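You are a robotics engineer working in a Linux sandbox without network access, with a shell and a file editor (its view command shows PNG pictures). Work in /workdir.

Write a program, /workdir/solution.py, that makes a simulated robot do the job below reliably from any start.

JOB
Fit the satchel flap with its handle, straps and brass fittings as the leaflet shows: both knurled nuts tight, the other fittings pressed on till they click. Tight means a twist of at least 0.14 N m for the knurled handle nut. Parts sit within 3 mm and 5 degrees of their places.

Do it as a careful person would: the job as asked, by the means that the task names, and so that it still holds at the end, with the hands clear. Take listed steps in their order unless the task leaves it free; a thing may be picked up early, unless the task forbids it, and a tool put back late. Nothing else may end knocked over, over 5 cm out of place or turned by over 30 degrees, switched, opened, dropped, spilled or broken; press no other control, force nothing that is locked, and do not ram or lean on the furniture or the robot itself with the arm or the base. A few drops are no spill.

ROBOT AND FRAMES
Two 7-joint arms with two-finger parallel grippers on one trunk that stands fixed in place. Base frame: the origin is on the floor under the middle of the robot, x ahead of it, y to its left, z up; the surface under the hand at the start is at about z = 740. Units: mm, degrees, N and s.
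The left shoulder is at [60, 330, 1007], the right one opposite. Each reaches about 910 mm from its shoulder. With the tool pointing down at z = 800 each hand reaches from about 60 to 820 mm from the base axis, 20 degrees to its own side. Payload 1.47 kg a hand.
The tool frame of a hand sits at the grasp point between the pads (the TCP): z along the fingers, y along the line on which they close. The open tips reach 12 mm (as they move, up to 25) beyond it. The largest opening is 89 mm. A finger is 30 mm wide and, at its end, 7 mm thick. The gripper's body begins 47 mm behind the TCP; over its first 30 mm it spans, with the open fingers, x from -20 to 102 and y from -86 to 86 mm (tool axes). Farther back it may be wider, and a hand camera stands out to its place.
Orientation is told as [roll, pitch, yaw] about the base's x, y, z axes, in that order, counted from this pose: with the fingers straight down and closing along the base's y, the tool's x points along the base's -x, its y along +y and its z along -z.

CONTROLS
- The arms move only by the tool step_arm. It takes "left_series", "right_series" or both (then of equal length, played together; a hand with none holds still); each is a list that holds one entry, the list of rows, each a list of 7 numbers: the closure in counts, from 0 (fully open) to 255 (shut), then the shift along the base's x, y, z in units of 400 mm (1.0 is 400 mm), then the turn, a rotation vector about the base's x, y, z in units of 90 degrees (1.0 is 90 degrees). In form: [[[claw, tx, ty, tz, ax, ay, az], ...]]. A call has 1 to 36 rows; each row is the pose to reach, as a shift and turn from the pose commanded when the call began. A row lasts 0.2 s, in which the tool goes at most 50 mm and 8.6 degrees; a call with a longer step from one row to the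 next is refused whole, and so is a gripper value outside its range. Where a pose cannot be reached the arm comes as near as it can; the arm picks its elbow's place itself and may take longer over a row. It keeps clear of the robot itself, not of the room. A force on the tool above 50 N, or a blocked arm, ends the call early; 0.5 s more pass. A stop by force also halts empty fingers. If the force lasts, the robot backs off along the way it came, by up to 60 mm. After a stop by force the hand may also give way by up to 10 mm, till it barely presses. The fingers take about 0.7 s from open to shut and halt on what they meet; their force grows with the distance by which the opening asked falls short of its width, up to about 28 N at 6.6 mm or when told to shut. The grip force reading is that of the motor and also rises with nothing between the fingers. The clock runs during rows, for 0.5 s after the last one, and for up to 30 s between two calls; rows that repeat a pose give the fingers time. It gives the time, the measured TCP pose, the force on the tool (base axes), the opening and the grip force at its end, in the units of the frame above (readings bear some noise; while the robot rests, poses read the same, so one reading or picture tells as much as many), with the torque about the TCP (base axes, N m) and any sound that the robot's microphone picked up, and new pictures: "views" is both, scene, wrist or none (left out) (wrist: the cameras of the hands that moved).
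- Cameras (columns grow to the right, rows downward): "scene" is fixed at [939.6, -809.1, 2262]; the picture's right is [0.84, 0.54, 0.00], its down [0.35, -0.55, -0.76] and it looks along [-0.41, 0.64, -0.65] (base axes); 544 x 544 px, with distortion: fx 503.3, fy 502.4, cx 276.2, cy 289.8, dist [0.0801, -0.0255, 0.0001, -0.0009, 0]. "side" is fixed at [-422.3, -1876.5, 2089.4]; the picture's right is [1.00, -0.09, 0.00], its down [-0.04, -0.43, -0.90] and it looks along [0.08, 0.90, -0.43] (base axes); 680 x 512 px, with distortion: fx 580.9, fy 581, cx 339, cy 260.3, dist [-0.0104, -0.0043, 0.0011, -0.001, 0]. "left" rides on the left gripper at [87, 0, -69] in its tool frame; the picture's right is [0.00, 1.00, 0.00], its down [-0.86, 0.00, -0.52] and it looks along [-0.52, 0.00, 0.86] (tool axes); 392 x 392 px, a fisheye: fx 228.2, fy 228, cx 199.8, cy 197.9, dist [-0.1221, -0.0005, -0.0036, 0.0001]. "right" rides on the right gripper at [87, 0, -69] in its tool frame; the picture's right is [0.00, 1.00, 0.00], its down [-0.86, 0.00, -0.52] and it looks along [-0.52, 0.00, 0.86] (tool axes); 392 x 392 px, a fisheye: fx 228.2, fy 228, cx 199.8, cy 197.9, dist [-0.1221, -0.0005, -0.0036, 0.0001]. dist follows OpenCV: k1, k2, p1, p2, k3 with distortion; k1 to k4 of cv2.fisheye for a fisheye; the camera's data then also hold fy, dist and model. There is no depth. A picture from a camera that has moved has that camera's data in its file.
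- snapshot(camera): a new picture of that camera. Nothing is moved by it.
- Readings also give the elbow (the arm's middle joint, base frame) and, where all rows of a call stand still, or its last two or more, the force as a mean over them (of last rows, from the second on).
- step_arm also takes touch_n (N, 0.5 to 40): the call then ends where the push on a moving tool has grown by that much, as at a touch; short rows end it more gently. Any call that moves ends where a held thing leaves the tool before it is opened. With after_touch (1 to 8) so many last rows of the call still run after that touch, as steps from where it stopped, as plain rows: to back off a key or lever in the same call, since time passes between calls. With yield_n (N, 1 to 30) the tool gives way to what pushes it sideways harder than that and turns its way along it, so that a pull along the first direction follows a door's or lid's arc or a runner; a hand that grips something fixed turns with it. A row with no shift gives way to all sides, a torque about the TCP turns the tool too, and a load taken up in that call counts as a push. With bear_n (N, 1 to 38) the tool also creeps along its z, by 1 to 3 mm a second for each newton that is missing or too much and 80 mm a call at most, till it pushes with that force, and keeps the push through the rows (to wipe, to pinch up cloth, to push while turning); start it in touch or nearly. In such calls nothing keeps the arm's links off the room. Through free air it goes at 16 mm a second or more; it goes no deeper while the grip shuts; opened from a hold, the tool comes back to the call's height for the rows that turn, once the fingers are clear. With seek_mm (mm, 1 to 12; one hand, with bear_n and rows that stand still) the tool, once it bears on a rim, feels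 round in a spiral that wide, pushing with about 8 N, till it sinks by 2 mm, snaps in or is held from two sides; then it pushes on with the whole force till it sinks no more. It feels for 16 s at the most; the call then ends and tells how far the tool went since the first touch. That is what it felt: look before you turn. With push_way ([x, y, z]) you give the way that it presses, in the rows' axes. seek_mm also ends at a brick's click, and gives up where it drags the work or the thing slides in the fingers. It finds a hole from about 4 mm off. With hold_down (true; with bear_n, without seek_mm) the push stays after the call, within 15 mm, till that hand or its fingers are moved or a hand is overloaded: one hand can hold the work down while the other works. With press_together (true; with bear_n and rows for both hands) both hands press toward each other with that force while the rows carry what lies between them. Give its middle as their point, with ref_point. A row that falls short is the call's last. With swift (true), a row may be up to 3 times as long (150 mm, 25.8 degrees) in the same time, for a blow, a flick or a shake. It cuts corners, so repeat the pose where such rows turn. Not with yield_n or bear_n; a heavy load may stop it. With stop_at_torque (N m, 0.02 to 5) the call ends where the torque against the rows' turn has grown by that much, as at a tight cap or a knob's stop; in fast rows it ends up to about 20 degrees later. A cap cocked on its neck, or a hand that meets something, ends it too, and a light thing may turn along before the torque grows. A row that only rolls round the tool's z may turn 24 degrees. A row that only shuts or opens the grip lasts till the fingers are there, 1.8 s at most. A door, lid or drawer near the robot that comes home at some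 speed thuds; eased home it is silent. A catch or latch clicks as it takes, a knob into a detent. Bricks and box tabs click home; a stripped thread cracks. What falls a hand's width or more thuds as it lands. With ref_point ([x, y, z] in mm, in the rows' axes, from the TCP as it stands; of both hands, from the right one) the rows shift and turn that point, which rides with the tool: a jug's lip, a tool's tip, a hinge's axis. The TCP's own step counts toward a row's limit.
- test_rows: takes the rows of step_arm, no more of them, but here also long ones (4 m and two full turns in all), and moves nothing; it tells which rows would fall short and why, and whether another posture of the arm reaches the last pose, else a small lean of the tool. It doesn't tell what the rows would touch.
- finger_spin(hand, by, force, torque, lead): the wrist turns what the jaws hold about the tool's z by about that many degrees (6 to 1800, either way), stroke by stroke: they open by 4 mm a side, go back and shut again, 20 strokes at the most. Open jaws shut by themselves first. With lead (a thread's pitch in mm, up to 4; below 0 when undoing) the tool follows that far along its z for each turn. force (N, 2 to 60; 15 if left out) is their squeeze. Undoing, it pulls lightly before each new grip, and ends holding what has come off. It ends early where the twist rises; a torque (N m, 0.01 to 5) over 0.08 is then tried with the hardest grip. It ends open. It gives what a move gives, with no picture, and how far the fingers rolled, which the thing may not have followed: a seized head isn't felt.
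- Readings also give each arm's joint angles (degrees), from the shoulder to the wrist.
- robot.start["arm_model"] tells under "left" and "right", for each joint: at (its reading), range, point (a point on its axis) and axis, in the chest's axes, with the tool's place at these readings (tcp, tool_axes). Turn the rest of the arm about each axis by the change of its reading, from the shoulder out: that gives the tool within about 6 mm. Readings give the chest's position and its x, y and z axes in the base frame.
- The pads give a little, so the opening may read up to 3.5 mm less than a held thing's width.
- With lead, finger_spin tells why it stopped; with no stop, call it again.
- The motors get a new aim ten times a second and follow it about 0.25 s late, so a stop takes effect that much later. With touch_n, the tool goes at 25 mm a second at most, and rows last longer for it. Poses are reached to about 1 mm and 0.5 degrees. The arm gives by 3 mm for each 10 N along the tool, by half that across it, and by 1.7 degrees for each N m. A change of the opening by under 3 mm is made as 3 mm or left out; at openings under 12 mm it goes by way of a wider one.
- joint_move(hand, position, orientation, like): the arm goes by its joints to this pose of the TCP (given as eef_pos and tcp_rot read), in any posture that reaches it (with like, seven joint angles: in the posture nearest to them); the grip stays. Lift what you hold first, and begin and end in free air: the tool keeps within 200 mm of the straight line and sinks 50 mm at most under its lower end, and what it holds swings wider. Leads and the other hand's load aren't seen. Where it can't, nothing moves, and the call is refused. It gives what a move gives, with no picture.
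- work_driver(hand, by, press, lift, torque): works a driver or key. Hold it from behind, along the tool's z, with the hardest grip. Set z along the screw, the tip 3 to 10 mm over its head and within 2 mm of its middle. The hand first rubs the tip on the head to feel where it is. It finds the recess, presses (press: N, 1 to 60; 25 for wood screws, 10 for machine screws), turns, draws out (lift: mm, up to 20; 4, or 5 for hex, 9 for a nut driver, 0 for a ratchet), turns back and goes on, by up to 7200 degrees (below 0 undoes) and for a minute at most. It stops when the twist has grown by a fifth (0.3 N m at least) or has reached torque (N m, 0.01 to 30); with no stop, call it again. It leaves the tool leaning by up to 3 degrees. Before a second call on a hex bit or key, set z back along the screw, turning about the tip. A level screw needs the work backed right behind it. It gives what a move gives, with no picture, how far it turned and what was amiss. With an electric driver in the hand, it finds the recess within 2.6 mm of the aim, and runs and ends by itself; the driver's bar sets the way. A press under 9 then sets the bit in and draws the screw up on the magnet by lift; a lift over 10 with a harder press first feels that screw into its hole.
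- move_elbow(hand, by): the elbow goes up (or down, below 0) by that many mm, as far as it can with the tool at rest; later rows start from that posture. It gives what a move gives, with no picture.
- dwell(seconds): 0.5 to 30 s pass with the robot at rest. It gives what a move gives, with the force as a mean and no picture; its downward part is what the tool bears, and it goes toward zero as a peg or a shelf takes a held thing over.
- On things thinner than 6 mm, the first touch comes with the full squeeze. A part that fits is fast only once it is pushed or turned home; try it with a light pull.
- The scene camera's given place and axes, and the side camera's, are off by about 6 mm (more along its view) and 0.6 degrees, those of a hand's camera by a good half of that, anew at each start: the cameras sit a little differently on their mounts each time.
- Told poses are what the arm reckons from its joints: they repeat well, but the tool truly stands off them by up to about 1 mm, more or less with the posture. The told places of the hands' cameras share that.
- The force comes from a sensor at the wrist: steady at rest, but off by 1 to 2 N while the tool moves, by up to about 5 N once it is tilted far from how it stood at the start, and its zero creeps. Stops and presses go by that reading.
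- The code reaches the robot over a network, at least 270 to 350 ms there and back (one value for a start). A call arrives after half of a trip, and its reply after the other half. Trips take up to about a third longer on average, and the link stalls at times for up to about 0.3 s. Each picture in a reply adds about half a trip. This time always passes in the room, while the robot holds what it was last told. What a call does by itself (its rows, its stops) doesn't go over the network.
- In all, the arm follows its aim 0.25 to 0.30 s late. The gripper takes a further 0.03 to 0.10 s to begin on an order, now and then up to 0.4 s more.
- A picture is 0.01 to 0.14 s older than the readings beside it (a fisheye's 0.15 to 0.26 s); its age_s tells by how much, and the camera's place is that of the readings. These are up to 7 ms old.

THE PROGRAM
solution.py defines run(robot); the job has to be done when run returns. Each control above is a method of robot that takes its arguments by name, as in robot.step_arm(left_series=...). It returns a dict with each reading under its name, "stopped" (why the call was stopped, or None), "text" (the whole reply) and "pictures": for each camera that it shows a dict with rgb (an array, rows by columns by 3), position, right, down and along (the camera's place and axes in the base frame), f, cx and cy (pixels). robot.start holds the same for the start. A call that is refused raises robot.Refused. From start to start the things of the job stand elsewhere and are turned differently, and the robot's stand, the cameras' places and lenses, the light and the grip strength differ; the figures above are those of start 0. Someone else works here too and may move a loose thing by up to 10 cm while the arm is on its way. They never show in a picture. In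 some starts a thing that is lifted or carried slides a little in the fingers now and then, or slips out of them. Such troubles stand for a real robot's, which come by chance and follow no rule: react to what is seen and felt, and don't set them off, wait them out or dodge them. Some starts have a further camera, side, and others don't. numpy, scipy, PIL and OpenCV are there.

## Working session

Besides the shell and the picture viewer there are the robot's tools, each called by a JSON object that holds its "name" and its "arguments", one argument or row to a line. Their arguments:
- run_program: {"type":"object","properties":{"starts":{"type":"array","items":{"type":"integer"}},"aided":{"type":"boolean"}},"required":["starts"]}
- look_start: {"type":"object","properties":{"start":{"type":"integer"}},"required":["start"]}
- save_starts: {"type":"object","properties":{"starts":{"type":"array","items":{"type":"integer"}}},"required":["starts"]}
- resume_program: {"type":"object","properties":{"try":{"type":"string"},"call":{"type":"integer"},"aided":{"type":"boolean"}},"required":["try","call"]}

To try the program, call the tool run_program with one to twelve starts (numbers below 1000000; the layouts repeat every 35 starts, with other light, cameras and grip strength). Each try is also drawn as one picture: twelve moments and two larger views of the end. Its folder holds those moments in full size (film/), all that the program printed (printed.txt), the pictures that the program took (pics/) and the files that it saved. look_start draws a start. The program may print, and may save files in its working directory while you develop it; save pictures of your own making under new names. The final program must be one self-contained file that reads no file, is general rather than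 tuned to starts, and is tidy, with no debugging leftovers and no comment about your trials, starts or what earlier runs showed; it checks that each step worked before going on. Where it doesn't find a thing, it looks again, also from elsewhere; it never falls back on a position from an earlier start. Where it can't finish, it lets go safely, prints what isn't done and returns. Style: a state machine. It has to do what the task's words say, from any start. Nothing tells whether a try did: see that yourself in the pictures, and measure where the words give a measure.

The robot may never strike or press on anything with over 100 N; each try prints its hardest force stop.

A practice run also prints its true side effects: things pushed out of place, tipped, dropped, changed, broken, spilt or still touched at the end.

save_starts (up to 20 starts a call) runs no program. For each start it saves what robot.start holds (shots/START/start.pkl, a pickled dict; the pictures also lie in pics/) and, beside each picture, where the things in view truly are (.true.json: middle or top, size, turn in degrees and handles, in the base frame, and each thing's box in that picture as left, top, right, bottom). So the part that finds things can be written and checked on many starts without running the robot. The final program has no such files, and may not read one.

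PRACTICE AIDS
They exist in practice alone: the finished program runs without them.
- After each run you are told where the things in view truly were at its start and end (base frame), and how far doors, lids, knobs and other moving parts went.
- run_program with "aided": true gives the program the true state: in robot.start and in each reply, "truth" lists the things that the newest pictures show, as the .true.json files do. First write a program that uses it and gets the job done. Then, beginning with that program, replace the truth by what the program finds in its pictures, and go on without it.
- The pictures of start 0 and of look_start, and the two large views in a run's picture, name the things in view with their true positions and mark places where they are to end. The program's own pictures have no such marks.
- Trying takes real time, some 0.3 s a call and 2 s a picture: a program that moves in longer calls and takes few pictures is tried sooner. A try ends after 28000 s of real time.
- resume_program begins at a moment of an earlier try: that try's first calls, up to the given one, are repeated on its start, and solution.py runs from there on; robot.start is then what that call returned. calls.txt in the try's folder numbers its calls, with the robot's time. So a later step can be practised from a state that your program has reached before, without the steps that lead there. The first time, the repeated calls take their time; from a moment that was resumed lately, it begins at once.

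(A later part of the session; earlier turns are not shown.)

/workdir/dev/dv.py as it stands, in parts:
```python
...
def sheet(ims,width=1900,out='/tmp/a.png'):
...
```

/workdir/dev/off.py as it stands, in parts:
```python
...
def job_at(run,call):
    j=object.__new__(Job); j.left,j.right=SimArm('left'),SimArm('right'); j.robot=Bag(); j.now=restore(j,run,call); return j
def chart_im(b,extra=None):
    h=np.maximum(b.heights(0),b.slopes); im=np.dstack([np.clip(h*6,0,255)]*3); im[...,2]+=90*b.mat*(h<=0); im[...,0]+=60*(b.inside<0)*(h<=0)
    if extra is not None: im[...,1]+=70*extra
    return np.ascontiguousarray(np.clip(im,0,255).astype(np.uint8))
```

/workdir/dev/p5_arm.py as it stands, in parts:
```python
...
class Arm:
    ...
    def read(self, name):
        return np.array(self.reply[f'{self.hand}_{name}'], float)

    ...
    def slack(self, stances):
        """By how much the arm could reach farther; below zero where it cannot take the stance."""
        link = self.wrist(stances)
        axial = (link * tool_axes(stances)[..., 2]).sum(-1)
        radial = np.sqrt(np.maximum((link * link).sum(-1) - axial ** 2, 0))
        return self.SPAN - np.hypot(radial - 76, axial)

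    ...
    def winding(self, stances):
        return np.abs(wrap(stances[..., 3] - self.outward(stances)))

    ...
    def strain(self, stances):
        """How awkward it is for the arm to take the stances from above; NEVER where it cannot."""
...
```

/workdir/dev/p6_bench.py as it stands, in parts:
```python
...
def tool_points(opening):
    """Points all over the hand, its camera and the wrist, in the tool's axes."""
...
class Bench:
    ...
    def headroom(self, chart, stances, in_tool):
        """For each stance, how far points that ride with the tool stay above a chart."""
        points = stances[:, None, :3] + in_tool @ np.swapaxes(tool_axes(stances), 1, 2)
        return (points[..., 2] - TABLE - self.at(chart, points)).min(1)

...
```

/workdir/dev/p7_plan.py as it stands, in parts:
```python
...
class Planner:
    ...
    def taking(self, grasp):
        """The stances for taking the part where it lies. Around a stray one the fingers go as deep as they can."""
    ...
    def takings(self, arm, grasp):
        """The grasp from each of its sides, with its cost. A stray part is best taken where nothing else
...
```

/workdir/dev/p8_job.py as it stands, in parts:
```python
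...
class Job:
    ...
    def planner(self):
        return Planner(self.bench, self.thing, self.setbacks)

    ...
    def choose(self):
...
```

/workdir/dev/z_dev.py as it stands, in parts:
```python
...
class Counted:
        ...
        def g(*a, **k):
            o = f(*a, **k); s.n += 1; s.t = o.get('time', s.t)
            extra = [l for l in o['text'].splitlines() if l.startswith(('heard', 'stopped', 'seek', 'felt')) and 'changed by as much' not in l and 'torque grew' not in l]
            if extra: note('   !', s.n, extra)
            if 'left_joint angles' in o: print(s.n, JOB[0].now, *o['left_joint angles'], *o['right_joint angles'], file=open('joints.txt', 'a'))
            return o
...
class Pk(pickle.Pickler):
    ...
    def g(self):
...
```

```bash
cd /workdir/dev && cat p8_job.py
```

```text
# ---------------------------------------------------------------- the job

class State(enum.Enum):
    PREPARE = enum.auto()
    SURVEY = enum.auto()
    CALIBRATE = enum.auto()
    LIST_PARTS = enum.auto()
    DRAW_FLAP = enum.auto()
    CHOOSE = enum.auto()
    SEARCH = enum.auto()
    INSPECT = enum.auto()
    APPROACH = enum.auto()
    PICK = enum.auto()
    SET_DOWN = enum.auto()
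    ALIGN = enum.auto()
    SEAT = enum.auto()
    SCREW = enum.auto()
    SNAP = enum.auto()
    VERIFY = enum.auto()
    RECOVER = enum.auto()
    FINISH = enum.auto()
    END = enum.auto()


class Job:
    """The state machine: each state is a method that returns the next state."""
    PATIENCE = 11       # setbacks allowed for one step
    NUT_REACH = 704.0   # greatest distance from the shoulder at which a nut can be turned
    NUT_TORQUE = 0.2    # N m; well above the 0.14 that is asked

    def __init__(self, robot):
        self.robot = robot
        self.left, self.right = Arm(robot, 'left'), Arm(robot, 'right')
        self.arm, self.bench, self.views = self.left, None, []
        self.todo, self.setbacks, self.ferries = list(PLACES), 0, 0
        self.thing, self.move, self.stroke = None, None, None
        self.hold = None        # the held part's pose, counted from the tool
        self.load = None        # points of the held part, in the tool's axes
        self.propped = 1        # on which side of the fingers it leant on something, if so
        self.seated = False     # whether the part has gone onto its posts
        self.fast = False       # whether it has clicked or got tight
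        self.flap_moved = False

    def run(self):
        state = State.PREPARE
        while state is not State.END:
            try:
                state = getattr(self, state.name.lower())()
            except (Trouble, self.robot.Refused) as trouble:
                print(f'{state.name.lower()}: {trouble}')
                self.setbacks += 1
                state = State.END if state is State.FINISH else State.RECOVER
        for place in self.todo:
            print(f'not done: {place.shape.name}')

    # ---- steps that several states share

    @property
    def place(self):
        return self.todo[0]

    @property
    def target(self):
        return self.bench.pose_of(self.place)

    def planner(self):
        return Planner(self.bench, self.thing, self.setbacks)

    def travel(self, goal, **options):
        way = self.planner().route(self.arm, goal, self.load)
        if not self.arm.can_follow(way):
            self.arm.stuck = True
            raise Trouble(f'the {self.arm.hand} arm cannot get there from its posture')
        self.arm.go(way, **options)

    def look(self, stance):
        self.travel(stance, rest=2, views='wrist')
        return self.bench.shade(self.arm.view())

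    def look_down(self, point):
        """A picture from high above a point, or from as near to there as the arm comes."""
        if self.arm.follow(self.overhead(point), rest=2, views='wrist'):
            raise Trouble(self.arm.reply['stopped'])
        return self.arm.view()

    def overhead(self, point, z=1040.0):
        """A stance from which the camera looks down on a point. It keeps the wrist well ahead of the shoulder,
        the more so at the robot's flank, so that the elbow stays tucked in."""
        arm, point = self.arm, np.r_[point[:2], TABLE]
        way, distance = arm.outward(point), apart(point, arm.shoulder)
        wrist = max(np.interp(-arm.side * way, (-30, 0, 20), (430, 510, 550)), distance - 157)
        pitch = np.interp(distance - wrist, (-138, 157), (0, 30))
        radius = wrist + 247 * np.sin(np.radians(pitch))
        return arm.within_reach(np.r_[(arm.shoulder + radius * heading(way))[:2], z, way, pitch, 0], 5)

    def use(self, arm):
        """Puts the other arm out of the way, and mends the posture of this one."""
        if arm is not self.arm:
            self.retire(self.arm.parking)
            self.arm = arm
            arm.straighten(arm.hub)
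        elif arm.leaning or arm.stuck:
            self.retire(arm.hub)

    def retire(self, stance):
        """Brings the hand up into free air, and from there to a stance in a good posture."""
        self.arm.follow(self.planner().route(self.arm, self.arm.hub) if self.bench else self.arm.hub)
        self.arm.straighten(stance)

    def find_flap(self):
        """The flap's rough pose, from pictures taken with an empty hand, clear of the tallest things."""
        self.use(self.left)
        self.left.ask_opening(89)
        points, found = [(560, 270), (680, 300), (480, 100), (640, 500)], []
        if self.bench:
            points.insert(0, self.bench.flap)
            self.travel(self.overhead(self.bench.flap))
        for point in points:
            views = [self.look_down(point)]
            found += [judge(views, FLAP, pose) for pose in spot(views, FLAP, (200, -200), (1000, 700), TABLE, 3)]
            score, flap = max(found, key=lambda match: match[0], default=(0, None))
            if score > FLAP.sure + 0.1:
                break
        if score < FLAP.sure:
            raise Trouble('the flap is not to be seen')
        self.flap_moved = False
        return flap

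    def watch_flap(self, stance):
        """Takes the flap's exact pose from a close picture, and returns the picture."""
        view = self.look(stance)
        flap, _, agreeing = fit_stitches([view], self.bench.flap, (2, 2, 0.5))
        note('  flap', flap.round(1), agreeing)
        self.flap_moved = agreeing < 18
        if self.flap_moved:
            raise Trouble('the flap is not where it was')
        self.bench.flap = flap
        return view

    def close_on(self, shape, stance, leeway=2.5):
        """Feels down to a stance and shuts the fingers on a part."""
        arm = self.arm
        if arm.follow([raised(stance, 24), stance], step=5, touch_n=4):
            if arm.stance[2] > stance[2] + leeway:
                raise Trouble(f'the fingers met something above the {shape.name}')
            arm.go(raised(arm.stance, 1.2))
        arm.grip(0)
        note('  grip', arm.opening, (arm.stance - arm.unwound(stance)).round(1))
        if not max(shape.width - leeway, 2.5) < arm.opening < shape.width + min(leeway, 8):
            raise Trouble(f'the fingers did not close on the {shape.name}')

    def stance_holding(self, pose):
        """The stance that brings the held part to a pose."""
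        facing = pose[3] - self.hold[3]
        return np.r_[pose[:3] - carry((0, 0, 0, facing), self.hold[:3]), facing, self.move.grasp.pitch, 0]

    def held_pose(self):
        return compose(self.arm.stance[:4], self.hold)

    def release(self, gap=8):
        self.thing.pose, self.hold, self.load = self.held_pose(), None, None
        self.arm.grip(self.thing.shape.width + gap)

    # ---- getting to know the bench

    def prepare(self):
        self.right.straighten(self.right.parking)
        self.left.straighten(self.left.hub)
        return State.SURVEY

    def survey(self):
        self.thing = None
        flap = self.find_flap()
        self.bench = self.bench or Bench(flap)
        self.bench.flap, self.views = flap, [self.left.view()]
        elsewhere = 45 * heading(130 * self.setbacks)[:2] * (self.setbacks > 0)
        for offset in ((30, 300), (-130, 170), (50, 30), (50, -230), (50, -460), (-170, -460), (-170, -220)):
            self.views.append(self.look_down(flap[:2] + offset + elsewhere))
        self.bench.find_leaflets(self.views)
        if not self.bench.leaflets:
            raise Trouble('the leaflet is not to be seen')
        near = np.r_[flap[:2] - (150, 40) + elsewhere, 940, self.left.outward(flap) - 110, 0, 0]
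        self.views.append(self.look(self.left.within_reach(near, 5, 0)))
        return State.CALIBRATE

    def calibrate(self):
        """Finds how the camera sits on its mount, from the flap's stitches. The left one sees them from
        four sides and so gives the flap's pose too; the right one goes by that pose."""
        arm, flap = self.arm, self.bench.flap
        way = arm.outward(flap)
        if arm is self.left:
            stances = [np.r_[flap[:2] - 25 * heading(way)[:2], z, way + swing, pitch, 0]
                       for swing, z, pitch in ((0, 900, 25), (-110, 835, 0), (0, 835, 0), (110, 835, 0))]
        else:
            pitch = np.interp(apart(flap, arm.shoulder), (600, 850), (15, 45))
            stances = [np.r_[flap[:2] - 25 * heading(way)[:2], 880, way, pitch, 0]]
        views = [self.look(arm.within_reach(stance, 5, 0)) for stance in stances]
        doubt = (8, 8, 2) if arm is self.left else (0.3, 0.3, 0.1)
        flap, mount, agreeing = fit_stitches(views, flap, doubt, arm.mount, (10, 6, 3, 2))
        note('  mount', mount.round(2), flap.round(1), agreeing)
        if agreeing < 50 * len(views) - 25:
            raise Trouble("the flap's stitches do not show")
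        self.bench.flap, arm.mount = flap, mount
        return State.LIST_PARTS if arm is self.left else State.APPROACH

    def list_parts(self):
        for view in self.views:
            view.remount(self.left.mount)
        self.bench.find_leaflets(self.views)
        self.bench.find_parts([self.bench.shade(view) for view in self.views], self.todo)
        return State.CHOOSE

    def beyond_reach(self):
        """By how much the flap lies too far off for the nuts that are still to be turned."""
        return max([apart(self.bench.pose_of(place), self.left.shoulder) - self.NUT_REACH
                    for place in self.todo if place.shape is NUT], default=0)

    def draw_flap(self):
        """Draws the flap nearer by the two pins in its middle."""
        arm, bench = self.left, self.bench
        self.use(arm)
        grasp = min(map(Grasp, FLAP.sides), key=lambda grasp: arm.winding(holding(FLAP, bench.flap, grasp)))
        arm.ask_opening(open_for(FLAP))
        self.watch_flap(drawn_back(holding(FLAP, bench.flap, grasp), 60))
        self.close_on(FLAP, holding(FLAP, bench.flap, grasp))
        bench.flap = bench.flap - (1.1 * self.beyond_reach() + 4, 0, 0, 0)
        arm.go(np.r_[holding(FLAP, bench.flap, grasp)[:2], arm.stance[2:]], step=5)
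        arm.grip(open_for(FLAP))
        self.watch_flap(drawn_back(arm.stance, 60))
        return State.CHOOSE

    # ---- fetching a part

    def choose(self):
        self.thing, self.seated, self.fast = None, False, False
        if not self.todo:
            return State.FINISH
        if self.beyond_reach() > 2:
            return State.DRAW_FLAP
        things = [thing for thing in self.bench.loose if thing.shape.upright is self.place.shape]
        if not things:
            raise Trouble(f'no {self.place.shape.name} is to be seen')
        self.thing = min(things, key=lambda thing: (not thing.stray, apart(thing.pose, self.left.shoulder)))
        return State.APPROACH

    def search(self):
        """Looks from higher up, and from either side, for a part that is not where it was."""
        self.use(self.left)
        self.left.ask_opening(89)
        for offset in ((0, 0), (-40, -110), (40, 110)):
            if self.bench.recognise(self.look(self.overhead(self.thing.pose[:2] + offset, 930)), self.thing):
                return State.APPROACH
        return State.SURVEY

    def inspect(self):
        """Tells from three sides how a stray brass part lies."""
        thing = self.thing
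        self.use(self.left)
        self.left.ask_opening(89)
        views = [self.look(stance) for stance in self.planner().portraits(self.left)]
        (thing.shape, thing.pose), thing.stray = fit_posture(views, thing.shape, thing.pose), False
        note('  posture', thing.shape.tip, thing.pose.round(1))
        return State.APPROACH

    def approach(self):
        """Plans how to take the part, and looks at it from just above that grasp."""
        thing, arms = self.thing, (self.left, self.right)
        for _ in range(4):
            planner, before = self.planner(), copy.copy(thing)
            if planner.portraits(self.left) is not None:
                return State.INSPECT
            self.move = planner.move(arms, self.target)
            if not self.move:
                raise Trouble(f'the {thing.shape.name} is out of reach')
            self.use(self.move.arm)
            if not self.arm.mount.any():
                return State.CALIBRATE
            self.arm.ask_opening(open_for(thing.shape))
            view = self.look(drawn_back(planner.taking(self.move.grasp), 60))
            if not (thing.shape.tip and thing.shape.lumps or self.bench.recognise(view, thing)):
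                raise Trouble(f'the {thing.shape.name} is not where it was')
            if thing.shape is before.shape and np.abs(thing.pose - before.pose).max() < (4 if planner.perched else 9):
                return State.PICK
        raise Trouble(f'the {thing.shape.name} does not stay where it is seen')

    def pick(self):
        arm, thing, grasp, planner = self.arm, self.thing, self.move.grasp, self.planner()
        self.close_on(thing.shape, planner.taking(grasp), 25 if thing.stray and self.move.ferry else 2.5)
        pose = np.r_[thing.pose[:2], TABLE if thing.stray else thing.pose[2], thing.pose[3]]
        self.hold = np.r_[relative(arm.stance, pose)[:3] * (1, bool(grasp.roll), 1), -grasp.side - thing.shape.grip[3]]
        self.load = (carry(self.held_pose(), underside(thing.shape)) - arm.stance[:3]) @ arm.axes
        if thing.shape.tip:
            self.load = np.vstack([self.load, self.load + thing.shape.height * UP @ arm.axes])
        self.propped = planner.propped_side(arm.stance)
        return State.SET_DOWN if self.move.ferry else State.ALIGN

    def set_down(self):
        """Leaves the part on a bare spot. A tipped one is turned on the way, and topples the rest by itself;
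        so does a strip that leant on something and has come to stand on its edge between the fingers."""
        arm, thing, move, shape = self.arm, self.thing, self.move, self.thing.shape
        self.travel(holding(shape, move.goal, move.ferry))
        if shape in RACKED and arm.opening < 10 and not move.ferry.roll:
            self.plan_set_down(move.grasp._replace(roll=50 * self.propped))
            return State.SET_DOWN
        arm.follow(raised(arm.stance, -4 - self.planner().room_under(arm, self.load)), step=3, touch_n=3.5)
        note('  down', arm.stance.round(1), arm.read('ft_force'), arm.opening)
        self.release(open_for(shape) - shape.width)
        arm.go(arm.within_reach(drawn_back(raised(arm.stance, 15), 15)), step=10)
        thing.pose, self.ferries = move.goal.copy(), self.ferries + 1
        thing.stray = bool(move.ferry != move.grasp or shape.tip or thing.stray and shape.lumps)
        if self.ferries > self.PATIENCE:
            raise Trouble(f'the {shape.name} does not come to lie well')
        return State.SURVEY if self.flap_moved else State.SEARCH if thing.stray else State.APPROACH

    def plan_set_down(self, leaving):
        goal = self.planner().free_spot(self.arm, self.move.grasp, leaving, self.left, self.target)
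        self.move = self.move._replace(goal=self.thing.pose if goal is None else goal, ferry=leaving)

    # ---- fitting a part

    def goal(self):
        """The part's place, turned as the plan has it."""
        target, period = self.target, self.thing.shape.period
        return np.r_[target[:3], target[3] + np.round((self.move.goal[3] - target[3]) / period) * period
                     if period else self.move.goal[3]]

    def gap(self):
        """How far the held part is above its place."""
        return self.held_pose()[2] - self.target[2]

    def align(self):
        """Carries the part over its place, and sees where the flap is and how the part sits in the fingers."""
        arm, shape = self.arm, self.thing.shape
        if shape is NUT:
            self.stroke = self.planner().stroke(arm, self.target)
            self.move.goal[3] = self.stroke[0] + self.hold[3]
        view = self.watch_flap(self.stance_holding(self.goal()))
        seen, score = fit_edges([view], shape, self.held_pose(), (5, 1, 0, 1))
        slide = relative(arm.stance, seen) - self.hold
        note('held', shape.name, np.r_[slide[:3], wrap(slide[3])].round(2), round(score, 2))
        if abs(slide[0]) > (4.5 if shape in RACKED else 2.8) or score < shape.sure:
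            raise Trouble(f'the {shape.name} has slid in the fingers')
        self.hold = self.hold + np.r_[slide[:3], wrap(slide[3])]
        return State.SEAT

    def seat(self):
        """Lowers the part onto its posts; where it perches on their tips, feels for them."""
        arm, shape, stance = self.arm, self.thing.shape, self.stance_holding(self.goal())
        entry, clicks = self.place.entry, arm.clicks
        arm.go(np.r_[stance[:2], arm.stance[2], stance[3:]])
        arm.follow([raised(stance, entry + 8), raised(stance, -1.5)], step=2.5, touch_n=5 if shape in LEATHER else 3)
        note('lower', (arm.stance - arm.unwound(stance)).round(1), arm.read('ft_force'))
        if self.gap() >= entry:
            arm.feel_for_hole()
            note('seek', (arm.stance - arm.unwound(stance)).round(1), arm.read('ft_force'))
        self.fast = arm.clicks > clicks
        self.seated = self.fast or self.gap() < entry
        if not self.seated:
            raise Trouble(f'the {shape.name} does not go on its posts')
        if shape in LEATHER:
            self.release()
        return State.VERIFY if shape in LEATHER else State.SCREW if shape is NUT else State.SNAP

    def screw(self):
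        """Runs the nut down, stroke by stroke, and tightens it slowly once it binds."""
        arm, (high, low), pose = self.arm, self.stroke, self.held_pose()
        arm.follow(list(map(self.stance_holding, turned(pose, np.linspace(0, low - high, 24)))), stop_at_torque=0.14)
        lowest = np.r_[pose[:2], holding(NUT, self.target, Grasp(0))[2], high, 0, 0]
        turns, binds, self.hold = 0.0, False, np.r_[0, 0, self.hold[2:]]
        while not self.fast:
            turns += max(high - arm.stance[3], 30) / 360
            note('stroke', round(turns, 2), arm.read('ft_force'), arm.read('wrist_torque'), arm.stance.round(1), bool(binds))
            if turns > 11:
                raise Trouble('the nut does not get tight')
            arm.grip(NUT.width + 8)
            arm.spin(high - arm.stance[3], 23)
            arm.go(raised(lowest, max(7 - 1.1 * turns, 0)))
            arm.grip(0)
            if abs(arm.opening - NUT.width) > 2.5:
                raise Trouble('the nut has come off its post')
            if binds:
                self.fast = 'torque' in (arm.spin(max(low - high, -105), 3, stop_at_torque=self.NUT_TORQUE) or '')
                note('tight', self.fast, arm.read('wrist_torque'), round(high - arm.stance[3]))
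            binds = not binds and arm.spin(low - high, 20, stop_at_torque=0.08)
        self.release()
        return State.VERIFY

    def snap(self):
        """Presses with rising force till the part clicks, and eases off before letting go."""
        arm, load, clicks = self.arm, 0, self.arm.clicks
        for force in (7, 14, 21, 28):
            if not self.fast:
                arm.bear(force, load)
                load, self.fast = force, arm.clicks > clicks
        arm.bear(1, load)
        note('press', self.fast, round(self.gap(), 1))
        self.release()
        self.fast |= arm.clicks > clicks
        if not self.fast:
            raise Trouble(f'the {self.thing.shape.name} did not click')
        return State.VERIFY

    def verify(self):
        """Looks whether the part sits at its place. One that does but is not yet fast is taken hold of again."""
        arm, thing, shape = self.arm, self.thing, self.thing.shape
        arm.go(raised(arm.stance, 25), step=8)
        arm.ask_opening(open_for(shape) + 10)
        view = self.watch_flap(drawn_back(holding(shape, self.goal(), self.move.grasp), 60))
        seen, score = fit_edges([view], shape, self.goal(), (5, 5, 0, 5))
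        note('verify', shape.name, relative(self.goal(), seen).round(1), round(score, 2))
        if not self.fast and (score < 0.3 or np.abs(relative(self.goal(), seen)).max() > 2.8):
            self.seated = False
            raise Trouble(f'the {shape.name} does not sit at its place')
        if not self.fast and shape not in LEATHER:
            arm.ask_opening(shape.width + 8)
            self.close_on(shape, raised(holding(shape, self.goal(), self.move.grasp), 1.5), 4)
            self.hold = relative(arm.stance, self.goal()) * (1, 0, 1, 0) - (0, 0, 0, self.move.grasp.side)
            return State.SCREW if shape is NUT else State.SNAP
        self.bench.loose.remove(thing)
        self.bench.fitted.append(self.todo.pop(0))
        self.setbacks = self.ferries = 0
        return State.CHOOSE

    # ---- setbacks, and the end

    def recover(self):
        """Gets the hand clear, and decides how to go on."""
        arm, thing = self.arm, self.thing
        if self.setbacks > self.PATIENCE + 2 * (self.hold is not None):
            return State.FINISH
        if self.hold is None:
            arm.grip(min(arm.opening + 8, 89))
        elif self.seated:
            self.release()
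        else:
            arm.grip(0)
            if arm.opening < 2.5:
                self.release()
                self.seated = not self.move.ferry and apart(thing.pose, self.target) < 5
        arm.follow(arm.within_reach(raised(arm.stance, 25)), step=8)
        if thing is None:
            return State.SURVEY
        if self.seated:
            if self.flap_moved:
                self.bench.flap = self.find_flap()
            return State.VERIFY
        thing.stray = True
        if self.hold is not None:
            self.load = np.vstack([self.load, self.load - 6 * UP @ arm.axes])
            self.plan_set_down(self.move.ferry or self.move.grasp)
            return State.SET_DOWN
        if self.setbacks % 4 and not self.flap_moved:
            return State.SEARCH
        self.bench.suspects.append(thing.pose)
        return State.SURVEY

    def finish(self):
        """Lets go of what is still held, low over what lies under it, and takes the hand away."""
        if self.hold is not None:
            self.arm.follow(raised(self.arm.stance, TABLE - self.held_pose()[2]), step=4, touch_n=3.5)
            self.release()
        if self.arm.opening < 60:
            self.arm.grip(self.arm.opening + 8)
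        self.retire(self.arm.parking)
        return State.END


def run(robot):
    Job(robot).run()
```

```bash
cd /workdir && cat dev/lg.sh; cat dev/off.py; cat /tmp/o1.py; cat dev/z_dev.py; cat dev/x_stress.py; cat dev/ed.py
```

```text
#!/bin/bash
# lg.sh run-dir-suffix [full]
d=$(ls -d /workdir/runs/$1* | tail -1); echo "== $d"; cat $d/printed.txt | uniq -c | head -30
if [ -n "$2" ]; then grep -v -E '^(CHOOSE|PICK|VERIFY|SEAT|SNAP|SCREW|stroke|  view [0-9]*$|  flap|  seen $)' $d/log.txt | sed 's/ real [0-9]*//; s/  */ /g; s/; the commanded pose is now the measured one//' | cut -c1-170
else grep -E 'TROUBLE|DROP|posture |GAP|TEST|^END|Error|^tight|ferry|mount|^seek|press False|!.*(stopped|thud|crack)' $d/log.txt | grep -v 'sank and bears' | sed 's/ real [0-9]*//; s/  */ /g; s/; the commanded pose is now the measured one//' | cut -c1-170; fi
exec(open('/workdir/dev/dv.py').read())
import io
SHAPES={(s.name,s.tip):s for s in LARGEST_FIRST+TIPPED+(FLAP,RACK,LEAFLET)}
src=open('/workdir/dev/z_dev.py').read(); exec(src[src.index('def restore'):src.index('def wrap_state')])
class SimArm(Arm):
    stance=None; opening=30.
    def __init__(s,hand): s.hand=hand
class Bag: pass
def job_at(run,call):
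    j=object.__new__(Job); j.left,j.right=SimArm('left'),SimArm('right'); j.robot=Bag(); j.now=restore(j,run,call); return j
def chart_im(b,extra=None):
    h=np.maximum(b.heights(0),b.slopes); im=np.dstack([np.clip(h*6,0,255)]*3); im[...,2]+=90*b.mat*(h<=0); im[...,0]+=60*(b.inside<0)*(h<=0)
    if extra is not None: im[...,1]+=70*extra
    return np.ascontiguousarray(np.clip(im,0,255).astype(np.uint8))
exec(open('/workdir/dev/off.py').read())
j=job_at('036_start10',int(sys.argv[1])); p=j.planner(); t=j.thing; print(j.now,t.shape.name,t.shape.tip,t.pose,t.stray,p.perched,j.setbacks)
for g,l in tumbles(t.shape): print(g,p.takings(j.left,g),p.free_spot(j.left,g,l,j.left,j.target))
print(sorted(p.takings(j.left,Grasp(t.shape.sides)))[:3])
for l in [l for g,l in tumbles(t.shape)]:
    best=[]
    for yaw in range(0,360,20):
        st=holding(t.shape,np.array([480,0,740,yaw]),l); best.append((yaw,round(float(j.left.strain(st))),round(float(j.left.bend(st))),round(float(p.cost(j.left,raised(st,8)[None],38)[0]))))
    print(best)
sheet([cv2.resize(chart_im(j.bench,p.taken==0),None,fx=2,fy=2)])


import pickle, time, os, glob, zlib, io, traceback
np.set_printoptions(suppress=True, linewidth=200)
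LOG = open('log.txt', 'w'); KEEP = []; JOB = [None]; T0 = time.time(); CHARTS = {}
SHAPES = {(s.name, s.tip): s for s in LARGEST_FIRST + TIPPED + (FLAP, RACK, LEAFLET)}
def note(*a): print(*a, file=LOG, flush=True)
_view = Arm.view
def view(self):
    v = _view(self); j = JOB[0]
    k = dict(pic=self.reply['pictures'][self.hand], tcp=self.read('eef_pos'), axes=self.axes, opening=self.opening, mount=self.mount.copy(), balance=self.balance,
             state=j.now, hand=self.hand, truth=self.reply.get('truth'), hold=None if j.hold is None else j.hold.copy(), flap=j.bench and j.bench.flap.copy(),
             thing=j.thing and (j.thing.shape.name, j.thing.pose.copy(), j.thing.shape.tip), place=len(PLACES) - len(j.todo), leaflets=j.bench and j.bench.leaflets, call=j.robot.n)
    pickle.dump(k, open('views.pkl', 'ab')); KEEP.append(0); v.index = len(KEEP) - 1
    T = [t for t in k['truth'] or [] if j.thing and t['name'] == j.thing.shape.name and j.now not in ('survey', 'calibrate')]
    c = T and (j.held_pose() if j.hold is not None else j.thing.pose)
    t = T and min(T, key=lambda t: apart(t['centre'], c))
    if T and apart(t['centre'], c) < (150 if j.thing.shape.upright is not CAP else 25):
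        note(f'  view {v.index} true', (np.array(t['centre'][:2]) - c[:2]).round(1), 'z', t['foot_top_z'][0], round(c[2], 1), 'yaw', t['yaw'], round(wrap(c[3]), 1), 'tilt', t['tilt'])
    else: note(f'  view {v.index}')
    return v
Arm.view = view
class Counted:
    def __init__(s, robot): s.r = robot; s.n = 0; s.t = 0
    def __getattr__(s, name):
        f = getattr(s.r, name)
        if name in ('start', 'Refused'): return f
        def g(*a, **k):
            o = f(*a, **k); s.n += 1; s.t = o.get('time', s.t)
            extra = [l for l in o['text'].splitlines() if l.startswith(('heard', 'stopped', 'seek', 'felt')) and 'changed by as much' not in l and 'torque grew' not in l]
            if extra: note('   !', s.n, extra)
            if 'left_joint angles' in o: print(s.n, JOB[0].now, *o['left_joint angles'], *o['right_joint angles'], file=open('joints.txt', 'a'))
            return o
        return g
def fk(q, M):
    R = np.eye(3); t = np.zeros(3); P = []; A = []
    for k in range(7):
        p = np.array(M['point'][k]); a = np.array(M['axis'][k]); P.append(R @ p + t); A.append(R @ a)
        r = turn(a * (q[k] - M['at'][k])); t = R @ (p - r @ p) + t; R = R @ r
    c = np.array([0, 0, 1007.]); return R @ M['tcp'] + t + c, R @ np.array(M['tool_axes']).T, np.array(P) + c, np.array(A)
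_send = Arm.send; MODEL = pickle.load(open('/workdir/shots/18/start.pkl', 'rb'))['arm_model']['left']
def send(self, rows, **o):
    j = JOB[0]
    if self.hand == 'left' and j.bench and np.abs(rows[-1]).max() > 20:
        q = self.read('joint angles'); f = j.bench.flap; worst = (999,)
        for row in rows:
            for it in range(2):
                p, R, P, A = fk(q, MODEL); J = np.vstack([np.cross(A, p - P).T / 1000, A.T])
                e = np.r_[(self.aim + row[:3] - p) / 1000, np.radians(rotvec_of(turn(row[3:]) @ self.aim_axes @ R.T))]
                q = q + np.degrees(J.T @ np.linalg.solve(J @ J.T + 1e-6 * np.eye(6), e))
            c = P[3] + A[3] * 105; d = np.array([c[0] - (f[0] - 550), f[1] + 270 - c[1]])
            worst = min(worst, (round((np.linalg.norm(np.maximum(d, 0)) if d.max() > 0 else d.max()) - 35), q[:3].round().tolist(), p.round().tolist()))
        if worst[0] < 25: note('   GAP', j.robot.n + 1, *worst)
    return _send(self, rows, **o)
Arm.send = send
class Pk(pickle.Pickler):
    def persistent_id(s, o):
        if isinstance(o, Shape): return ('shape', (o.name, o.tip))
        if isinstance(o, Arm): return ('arm', o.hand)
        if isinstance(o, State): return ('state', o.name)
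        if isinstance(o, (Place, Move, Grasp)): return (type(o).__name__, tuple(o))
        if isinstance(o, (Thing, Bench)): return (type(o).__name__, id(o), dict(o.__dict__))
        if isinstance(o, np.ndarray) and o.size > 50000:
            key = zlib.adler32(np.ascontiguousarray(o))
            if key not in CHARTS:
                CHARTS[key] = f'chart{len(CHARTS)}.npz'; np.savez_compressed(CHARTS[key], a=o)
            return ('chart', CHARTS[key])
def snapshot(j, name):
    d = {k: v for k, v in j.__dict__.items() if k not in ('robot', 'views')}
    arms = [{k: v for k, v in a.__dict__.items() if k not in ('robot', 'reply')} for a in (j.left, j.right)]
    b = io.BytesIO(); Pk(b).dump((name, d, arms)); pickle.dump((j.robot.n, b.getvalue()), open('snaps.pkl', 'ab'))
def restore(j, run, call):
    seen = {}
    class Un(pickle.Unpickler):
        def persistent_load(s, p):
            if p[0] == 'shape': return SHAPES[p[1] if isinstance(p[1], tuple) else (p[1], 0)]
            if p[0] == 'arm': return getattr(j, p[1])
            if p[0] == 'state': return State[p[1]]
            if p[0] == 'chart': return np.load(f'/workdir/runs/{run}/{p[1]}')['a']
            if p[0] in ('Place', 'Move', 'Grasp'): return globals()[p[0]](*p[1])
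            o = seen.setdefault(p[1], object.__new__(globals()[p[0]])); o.__dict__.update(p[2]); return o
    f = open(f'/workdir/runs/{run}/snaps.pkl', 'rb'); got = None
    while True:
        try: n, b = pickle.load(f)
        except EOFError: break
        if n == call: got = b
    name, d, arms = Un(io.BytesIO(got)).load(); j.__dict__.update(d)
    for a, v in zip((j.left, j.right), arms): a.__dict__.update(v)
    j.robot.n = call
    return name
def wrap_state(name):
    f = getattr(Job, name)
    def g(self):
        self.now = name; note(f'{name.upper()} call {self.robot.n} t {self.robot.t:.0f} real {time.time()-T0:.0f}', self.thing.shape.name if self.thing else '')
        snapshot(self, name)
        try: r = f(self)
        except Exception as e:
            note('   TROUBLE', repr(e) if isinstance(e, Trouble) else traceback.format_exc()); raise
        if name == 'list_parts': note('  parts', ' '.join(f'{t.shape.name.split()[-1]}({t.pose[0]:.0f},{t.pose[1]:.0f},{t.pose[2]:.0f}):{t.score:.2f}' for t in self.bench.loose), self.bench.flap.round(1), self.left.mount.round(2))
        if name == 'approach' and self.move and self.thing: note('  move', round(self.move.cost), self.move.arm.hand, *np.round(self.move.grasp), f'ferry{self.move.ferry.pitch} tip{self.thing.shape.tip}' if self.move.ferry else '', self.move.goal.round(), self.thing.pose.round(1), 'J', self.arm.read('joint angles')[:3].round())
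        return r
    setattr(Job, name, g)
for s_ in State:
    if s_ is not State.END: wrap_state(s_.name.lower())
def run(robot):
    global white_balance
    resumed = robot.start['time'] > 0.5
    if resumed:
        white_balance = lambda rgb: None
        robot.start['pictures'] = {'left': {'rgb': 0}, 'right': {'rgb': 0}}
    j = JOB[0] = Job(Counted(robot)); j.now = ''
    if resumed:
        robot.start['pictures'] = {}
        first = restore(j, *RESUME)
        if 'experiment' in globals(): return experiment(j)
        j.prepare = lambda: State[first.upper()]
    elif 'experiment' in globals():
        j.prepare(); j.survey(); j.calibrate(); j.list_parts(); snapshot(j, 'choose'); return experiment(j)
    import resource
    j.run()
    note('END', j.robot.n, j.robot.t, round(time.time() - T0), 'todo', len(j.todo), 'cpu', round(time.process_time()), 'MB', resource.getrusage(0).ru_maxrss // 1024)

STRESS = {BAR: .7, TAB: .4, HANDLE: .8, NUT: .5, STRAP: .5, CAP: .45, KEEPER: .6, FRAME: .5, LOCK: .6}; SEED = 1
_align = Job.align; DROPS = {}
def align(self):
    n = len(self.todo); rng = np.random.default_rng([SEED, n, int(abs(self.robot.start['left_eef_pos'][0]) * 10)])
    if n not in DROPS and rng.random() < STRESS[self.thing.shape]:
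        DROPS[n] = 1; arm = self.arm; self.now = 'align'
        if self.thing.shape is NUT:
            self.stroke = self.planner().stroke(arm, self.target); self.move.goal[3] = self.stroke[0] + self.hold[3]
        way = self.planner().route(arm, self.stance_holding(self.goal()), self.load)
        way = arm.spread(np.vstack([arm.stance, way]), 40); k = int(rng.integers(3, max(len(way) - 2, 4)))
        if k > 6: arm.follow(way[:k - 4]); way = way[k - 4:]; k = 4
        S = arm.series(arm.rows_to(way[:k + 3]))
        for row in S['left_series'][0][k:]: row[0] = 255 * (1 - (self.thing.shape.width + 4) / 89)
        arm.reply = arm.robot.step_arm(**S); arm.take_stock()
        note('   DROP', self.thing.shape.name, self.robot.n, relative(self.bench.flap, self.held_pose()).round())
        raise Trouble('dropped')
    return _align(self)
Job.align = align
def edit(p, *pairs):
    s=open(p).read()
    for a,b in pairs:
        assert s.count(a)==1,(p,a,s.count(a))
        s=s.replace(a,b)
    open(p,'w').write(s)
def between(p,a,b,new):
    s=open(p).read(); i=s.index(a); j=s.index(b,i) if b else len(s); open(p,'w').write(s[:i]+new+s[j:])
P0,P1,P2,P3,P5,P6,P7,P8=[f'/workdir/dev/{n}.py' for n in 'p0_head p1_shapes p2_view p3_find p5_arm p6_bench p7_plan p8_job'.split()]
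```

```bash
cd /workdir && dev/lg.sh 036_start6 | tail -70
```

```text
== /workdir/runs/036_start6
      1 align: dropped
      1 pick: the fingers did not close on the handle bar
      3 align: dropped
      1 pick: the fingers did not close on the rivet cap
      3 align: dropped
     12 approach: the strap keeper is out of reach
      1 not done: strap keeper
      1 not done: name card frame
      1 not done: oval turn lock
 mount [ 0.21 0.17 -1.29 -0.17 0.37 -0.23] [588.7 268.9 740. 270.2] 682
 DROP handle bar 26 [-173. -70. 23. -487.]
 move 4 left 180.0 0.0 -13.0 0.0 ferry0 tip0 [653. 559. 740. 100.] [ 486.2 493.3 754. -202.5] J [ 2. 9. -24.]
 TROUBLE Trouble('the fingers did not close on the handle bar')
 move 10 left 180.0 0.0 -90.0 0.0 ferry0 tip0 [667. 559. 740. 80.] [ 481.4 481.7 740. -202.6] J [ -2. -2. -27.]
 GAP 96 2 [42.0, -19.0, -46.0] [407.0, 355.0, 859.0]
 GAP 97 8 [40.0, -18.0, -45.0] [408.0, 355.0, 855.0]
 DROP rolled handle 100 [ -38. -102. 27. -218.]
 move 3 left 0.0 0.0 1.0 0.0 ferry0 tip0 [429. 307. 740. 80.] [465.9 315.2 740. 68.3] J [ 14. -3. -13.]
tight True [-0.13 -0.03 -0.09] 34
 move 88 right 315.0 49.0 0.0 0.0 ferry49 tip0 [583. -99. 740. 340.] [ 783. -177.3 740. 0. ] J [-2. 4. 18.]
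 mount [ 0.71 0.98 -4.86 -0.04 0.12 -0.57] [591.8 269.5 740. 267.5] 107
 move 88 right 315.0 49.0 0.0 0.0 ferry49 tip0 [583. -99. 740. 340.] [ 780.8 -178.8 740. 0. ] J [31. 52. -6.]
tight True [-0.11 -0.04 -0.06] 11
 DROP pointed strap 329 [-215. -67. 19. -272.]
 move 4 left 0.0 0.0 0.0 0.0 ferry0 tip0 [625. 545. 740. 60.] [530.2 538.9 754. -8.1] J [-14. 20. -10.]
 DROP rivet cap 381 [ 14. -206. 6. -607.]
 move 5 left 285.0 0.0 4.0 0.0 ferry0 tip0 [387. 265. 740. 100.] [ 369.4 254.7 740. -339.3] J [ 7. -14. 8.]
 move 5 left 285.0 0.0 4.0 0.0 ferry0 tip0 [387. 265. 740. 100.] [386.7 266.1 740. 100. ] J [5. 4. 6.]
 posture 0 [387.9 265.3 740. 0. ]
 TROUBLE Trouble('the fingers did not close on the rivet cap')
 move 5 left 45.0 0.0 -1.0 0.0 ferry0 tip0 [443. 139. 740. 240.] [461.9 144.7 740. 0. ] J [23. 8. 1.]
 move 5 left 45.0 0.0 -1.0 0.0 ferry0 tip0 [443. 139. 740. 240.] [441.8 138.7 740. 240. ] J [ 4. -1. 22.]
 posture 0 [443. 137.9 740. 0. ]
 DROP rivet cap 461 [ 120. -37. 22. -310.]
 move 2 left 300.0 0.0 1.0 0.0 ferry0 tip0 [443. 139. 740. 40.] [509.7 144.6 747. -42.6] J [30. 14. -8.]
 move 2 left 300.0 0.0 1.0 0.0 ferry0 tip0 [443. 139. 740. 40.] [441.3 139.8 740. 40. ] J [29. -1. -3.]
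 posture 0 [441.7 139. 740. 0. ]
seek [-3.3 -0.2 -1. -0.5 0.7 -0.2] [-0.3 0.6 -0.2]
 DROP rivet cap 506 [ 94. -32. 21. -615.]
 move 36 left 75.0 10.0 0.0 0.0 ferry10 tip0 [527. 83. 740. 280.] [ 544.6 116.5 740. -348.2] J [ 44. 25. -18.]
 move 36 left 75.0 10.0 0.0 0.0 ferry10 tip0 [527. 83. 740. 280.] [527.9 83.8 740. 280. ] J [20. 2. 8.]
 posture 0 [527.5 83. 740. 0. ]
seek [-0.4 0.3 0.3 0.1 0.6 0.2] [0.5 0.9 1.3]
 move 200 left 180.0 20.0 0.0 0.0 ferry20 tip0 [569. 41. 740. 200.] [725.3 38. 740. 108.7] J [13. 49. 8.]
 DROP strap keeper 594 [ 107. -92. 14. -540.]
 posture 0 [456.4 125.7 740. 85. ]
seek [-4.6 0.1 1.3 0.1 0.2 0.8] [ 5.6 -0.8 7.4]
 TROUBLE Trouble('the strap keeper is out of reach')
 TROUBLE Trouble('the strap keeper is out of reach')
 TROUBLE Trouble('the strap keeper is out of reach')
 TROUBLE Trouble('the strap keeper is out of reach')
 mount [ 0.61 0.42 -1.24 -0.13 0.26 -0.03] [584.4 265.8 740. 265.7] 574
 TROUBLE Trouble('the strap keeper is out of reach')
 TROUBLE Trouble('the strap keeper is out of reach')
 TROUBLE Trouble('the strap keeper is out of reach')
 TROUBLE Trouble('the strap keeper is out of reach')
 mount [ 0.18 0.2 -1.31 -0.16 0.33 -0.16] [584.2 265.7 740. 265.9] 574
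 TROUBLE Trouble('the strap keeper is out of reach')
 TROUBLE Trouble('the strap keeper is out of reach')
 TROUBLE Trouble('the strap keeper is out of reach')
 TROUBLE Trouble('the strap keeper is out of reach')
END 714 1710.0 2079 todo 3 cpu 156 MB 477
```

```bash
cd /workdir && grep -n -B22 -m1 'out of reach' runs/036_start6/log.txt | cut -c1-200; cat dev/dv.py; cat dev/pv.py
```

```text
560-PICK call 610 t 1448 real 1811 strap keeper
561-  grip 12.0 [-0.2 -0.2  0.1 -0.2  0.   0.2]
562-ALIGN call 612 t 1453 real 1815 strap keeper
563-  view 105 true [-0.5 -0.6] z 754.0 753.9 yaw 87.0 -93.1 tilt 0
564-  flap [590.3 266.4 740.  267.1] 59
565-held strap keeper [-0.6  -0.36  0.    0.88] 0.57
566-SEAT call 616 t 1466 real 1830 strap keeper
567-lower [-0.2 -0.3  4.5  0.1  0.   0.2] [0.  0.9 0.8]
568-seek [-4.6  0.1  1.3  0.1  0.2  0.8] [ 5.6 -0.8  7.4]
569-SNAP call 619 t 1487 real 1878 strap keeper
570-  bear 7 [508.2 186.1 775.8 -93.6   0.1   0.7] [ 5.3 -0.5  6.5] 6
571-  bear 14 [508.  186.2 775.6 -93.6   0.2   0.9] [ 3.9 -0.3 14.2] 6
572-   ! 622 ['heard: snap']
573-  bear 21 [507.8 186.1 774.3 -93.6   0.1   1.1] [ 5.2 -0.7 15.8] 7
574-  bear 1 [506.3 187.  774.5 -93.7  -0.    0.4] [3.  0.8 1.7] 7
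575-press True -0.1
576-VERIFY call 624 t 1496 real 1899 strap keeper
577-  view 106 true [ 0.  -1.4] z 745.0 744.9 yaw 86.0 -92.8 tilt 0
578-  flap [583.7 265.8 740.  266. ] 100
579-verify strap keeper [-0.7  0.1  0.   0.1] 0.64
580-CHOOSE call 628 t 1502 real 1905 strap keeper
581-APPROACH call 628 t 1502 real 1905 strap keeper
582:   TROUBLE Trouble('the strap keeper is out of reach')
import sys; sys.path.insert(0,"/workdir/dev")
import glob,json,pickle,time
import numpy as np
from PIL import Image
np.set_printoptions(suppress=True,linewidth=170,precision=2)
exec(''.join(open(f).read() for f in sorted(glob.glob('/workdir/dev/p[0-9]_*.py'))))
def note(*a): pass
class FakeArm:
    def __init__(s,k,balance,mount):
        s.k=k; s.axes=k['axes']; s.opening=k['opening']; s.balance=balance; s.mount=np.array(mount,float)
        x=s.axes[:,0]; s.stance=np.r_[k['tcp'],bearing(x),np.degrees(np.arcsin(x[2])),0]
    def read(s,n): return s.k['tcp']
def mk(k,balance,mount=np.zeros(6)): return View(k['pic'],FakeArm(k,balance,mount))
def survey(run):
    K=pickle.load(open(f'/workdir/runs/{run}/survey.pkl','rb')); b=white_balance(K[0]['pic']['rgb'])
    return [mk(k,b) for k in K[2:]]
def draw(v,items,zoom=4,box=None,gain=1.3,mask=True):
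    im=np.clip(v.rgb*gain,0,255)
    if mask: im[v.clear==0]+=np.array([0,30,60])
    im=cv2.resize(np.clip(im,0,255).astype(np.uint8),None,fx=zoom,fy=zoom,interpolation=cv2.INTER_CUBIC)
    al=[]
    for sh,pose in items:
        P=sh.edges(local(pose,v.eye))[0] if sh.rims else sh.probes[:,:2].reshape(-1,3)
        uv=(v.project(carry(pose,P))+.5)*zoom-.5; al.append(uv)
        for u in uv: cv2.circle(im,(int(round(u[0]*8)),int(round(u[1]*8))),6,(0,255,255),-1,cv2.LINE_AA,3)
    if isinstance(box,str):
        al=np.vstack(al); a=np.clip(al.min(0)-8*zoom,0,None).astype(int); b=(al.max(0)+8*zoom).astype(int); im=im[a[1]:b[1],a[0]:b[0]]
    elif box is not None: im=im[box[1]*zoom:box[3]*zoom,box[0]*zoom:box[2]*zoom]
    return im
def sheet(ims,width=1900,out='/tmp/a.png'):
    rows=[[]];w=0
    for i in ims:
        if i.size==0: continue
        if i.shape[1]>width: i=i[:,:width]
        if w+i.shape[1]>width: rows.append([]);w=0
        rows[-1].append(i);w+=i.shape[1]+3
    o=[]
    for r in rows:
        H=max(i.shape[0] for i in r); a=np.hstack([np.pad(i,((0,H-i.shape[0]+3),(0,3),(0,0))) for i in r]); o.append(a)
    W=max(a.shape[1] for a in o)
    Image.fromarray(np.vstack([np.pad(a,((0,0),(0,W-a.shape[1]),(0,0))) for a in o])).save(out)
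def load(run):
    d=sorted(glob.glob(f'/workdir/runs/{run}*'))[-1]; K=[]
    with open(d+'/views.pkl','rb') as f:
        while True:
            try: K.append(pickle.load(f))
            except EOFError: break
    return K
def vk(k,mount=None): return mk(k,k['balance'],k['mount'] if mount is None else mount)
SH={s.name:s for s in LARGEST_FIRST}
# pv.py run:index[:R[:zoom]] ... : views cropped round the thing, with its believed outline
exec(open('/workdir/dev/dv.py').read())
ALL={(s.name,s.tip):s for s in LARGEST_FIRST+TIPPED}; C={}; ims=[]
for a in sys.argv[1:]:
    a=a.split(':'); run=a[0]; K=C.setdefault(run,None) or load(run); C[run]=K
    for i in a[1].split(','):
        k=K[int(i)]; v=vk(k); R=int(a[2]) if len(a)>2 else 196; z=int(a[3]) if len(a)>3 else max(1,round(230/R))
        n,p,tip=k['thing'] or (None,np.r_[k['flap'][:3],0],0); T=[t for t in k['truth'] or [] if t['name']==n]
        c=np.array(min(T,key=lambda t:apart(t['centre'],p))['centre'],float) if T else p[:3]
        u=np.clip(v.project(c).astype(int),R,392-R)
        ims.append(draw(v,[(ALL[n,tip],p)] if n and len(a)>4 else [],z,(u[0]-R,u[1]-R,u[0]+R,u[1]+R),1.3,False))
sheet(ims,1700)
```

```bash
cd /workdir && cat > /tmp/o2.py <<'E'
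exec(open('/workdir/dev/off.py').read())
j=job_at('036_start6',628); j.choose(); p=j.planner(); t=j.thing; print(j.now,t.shape.name,t.shape.tip,t.pose,t.stray,p.perched,j.setbacks, j.target, j.bench.leaflets)
for arm in (j.left,j.right):
  for pitch in (0,10,20,28,35,42,49,55):
    r=p.takings(arm,Grasp(t.shape.sides,pitch)); st=p.taking(Grasp(t.shape.sides,pitch))
    print(arm.hand,pitch,[(round(c),g.side) for c,g in r], arm.strain(st).round(), arm.slack(st).round(), arm.winding(st).round(), j.bench.headroom(j.bench.slopes,st,tool_points(24)).round())
im=chart_im(j.bench,p.taken==0)
c=((t.pose[:2]-j.bench.low)/2).astype(int); cv2.circle(im,(c[1],c[0]),15,(255,0,255),1)
sheet([cv2.resize(im,None,fx=2,fy=2)])
E
python3 /tmp/o2.py; grep parts runs/036_start6/log.txt
```

```text
recover strap keeper 0 [777.83 -18.56 740.   154.67] False False 1 [517.74 355.63 745.   266.01] [array([ 726.68, -431.12,  740.  ,    0.  ]), array([768.68, 250.88, 740.  ,  -2.67])]
left 0 [(1000004, np.int64(0)), (1000008, np.int64(180))] [1000000. 1000000.] [-79. -79.] [179.   1.] [-39. -39.]
left 10 [(1000004, np.int64(0)), (1000008, np.int64(180))] [1000000. 1000000.] [-120.  -41.] [179.   1.] [-51. -39.]
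left 20 [(1000004, np.int64(0)), (1000008, np.int64(180))] [1000000. 1000000.] [-166.   -2.] [179.   1.] [-51. -40.]
left 28 [(1000004, np.int64(0)), (1000065, np.int64(180))] [1000000.       0.] [-205.   27.] [179.   1.] [-49. -33.]
left 35 [(1000004, np.int64(0)), (1000068, np.int64(180))] [1000000.       3.] [-238.   48.] [179.   1.] [-42. -33.]
left 42 [(1000004, np.int64(0)), (1000073, np.int64(180))] [1000000.      17.] [-270.   64.] [179.   1.] [-41. -23.]
left 49 [(1000004, np.int64(0)), (1000082, np.int64(180))] [1000000.      31.] [-300.   75.] [179.   1.] [105. -18.]
left 55 [(1000004, np.int64(0)), (1000087, np.int64(180))] [1000000.      42.] [-325.   79.] [179.   1.] [105. -13.]
right 0 [(1000004, np.int64(0)), (1000008, np.int64(180))] [1000000. 1000000.] [-64. -64.] [131.  49.] [-39. -39.]
right 10 [(1000004, np.int64(0)), (1000008, np.int64(180))] [1000000. 1000000.] [-91. -39.] [131.  49.] [-51. -39.]
right 20 [(1000004, np.int64(0)), (1000008, np.int64(180))] [1000000. 1000000.] [-123.  -14.] [131.  49.] [-51. -40.]
right 28 [(1000004, np.int64(0)), (1000076, np.int64(180))] [1000000.      11.] [-150.    4.] [131.  49.] [-49. -33.]
right 35 [(1000004, np.int64(0)), (1000065, np.int64(180))] [1000000.       0.] [-173.   17.] [131.  49.] [-42. -33.]
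right 42 [(1000004, np.int64(0)), (1000055, np.int64(180))] [1000000.       0.] [-197.   28.] [132.  49.] [-41. -23.]
right 49 [(1000004, np.int64(0)), (1000055, np.int64(180))] [1000000.       4.] [-219.   36.] [132.  49.] [105. -18.]
right 55 [(1000004, np.int64(0)), (1000057, np.int64(180))] [1000000.      12.] [-238.   41.] [132.  49.] [105. -13.]
  parts bar(511,532,754):0.33 handle(407,355,740):0.51 strap(530,651,754):0.48 strap(522,591,754):0.45 tab(649,-35,754):0.52 tab(658,25,754):0.52 frame(471,-172,740):0.56 lock(562,-154,740):0.53 keeper(726,38,740):0.58 keeper(778,-19,740):0.47 nut(591,-100,740):0.62 nut(783,-177,740):0.54 cap(363,106,740):0.62 cap(437,180,740):0.58 cap(487,99,740):0.55 cap(613,-191,740):0.52 cap(531,-15,740):0.50 cap(685,86,740):0.47 [588.7 268.9 740.  270.2] [ 0.21  0.17 -1.29 -0.17  0.37 -0.23]
  parts frame(471,-172,740):0.61 lock(563,-154,740):0.58 keeper(778,-18,740):0.45 [584.4 265.8 740.  265.7] [ 0.61  0.42 -1.24 -0.13  0.26 -0.03]
  parts frame(471,-172,740):0.57 lock(563,-155,740):0.54 keeper(778,-19,740):0.44 [584.2 265.7 740.  265.9] [ 0.18  0.2  -1.31 -0.16  0.33 -0.16]
```

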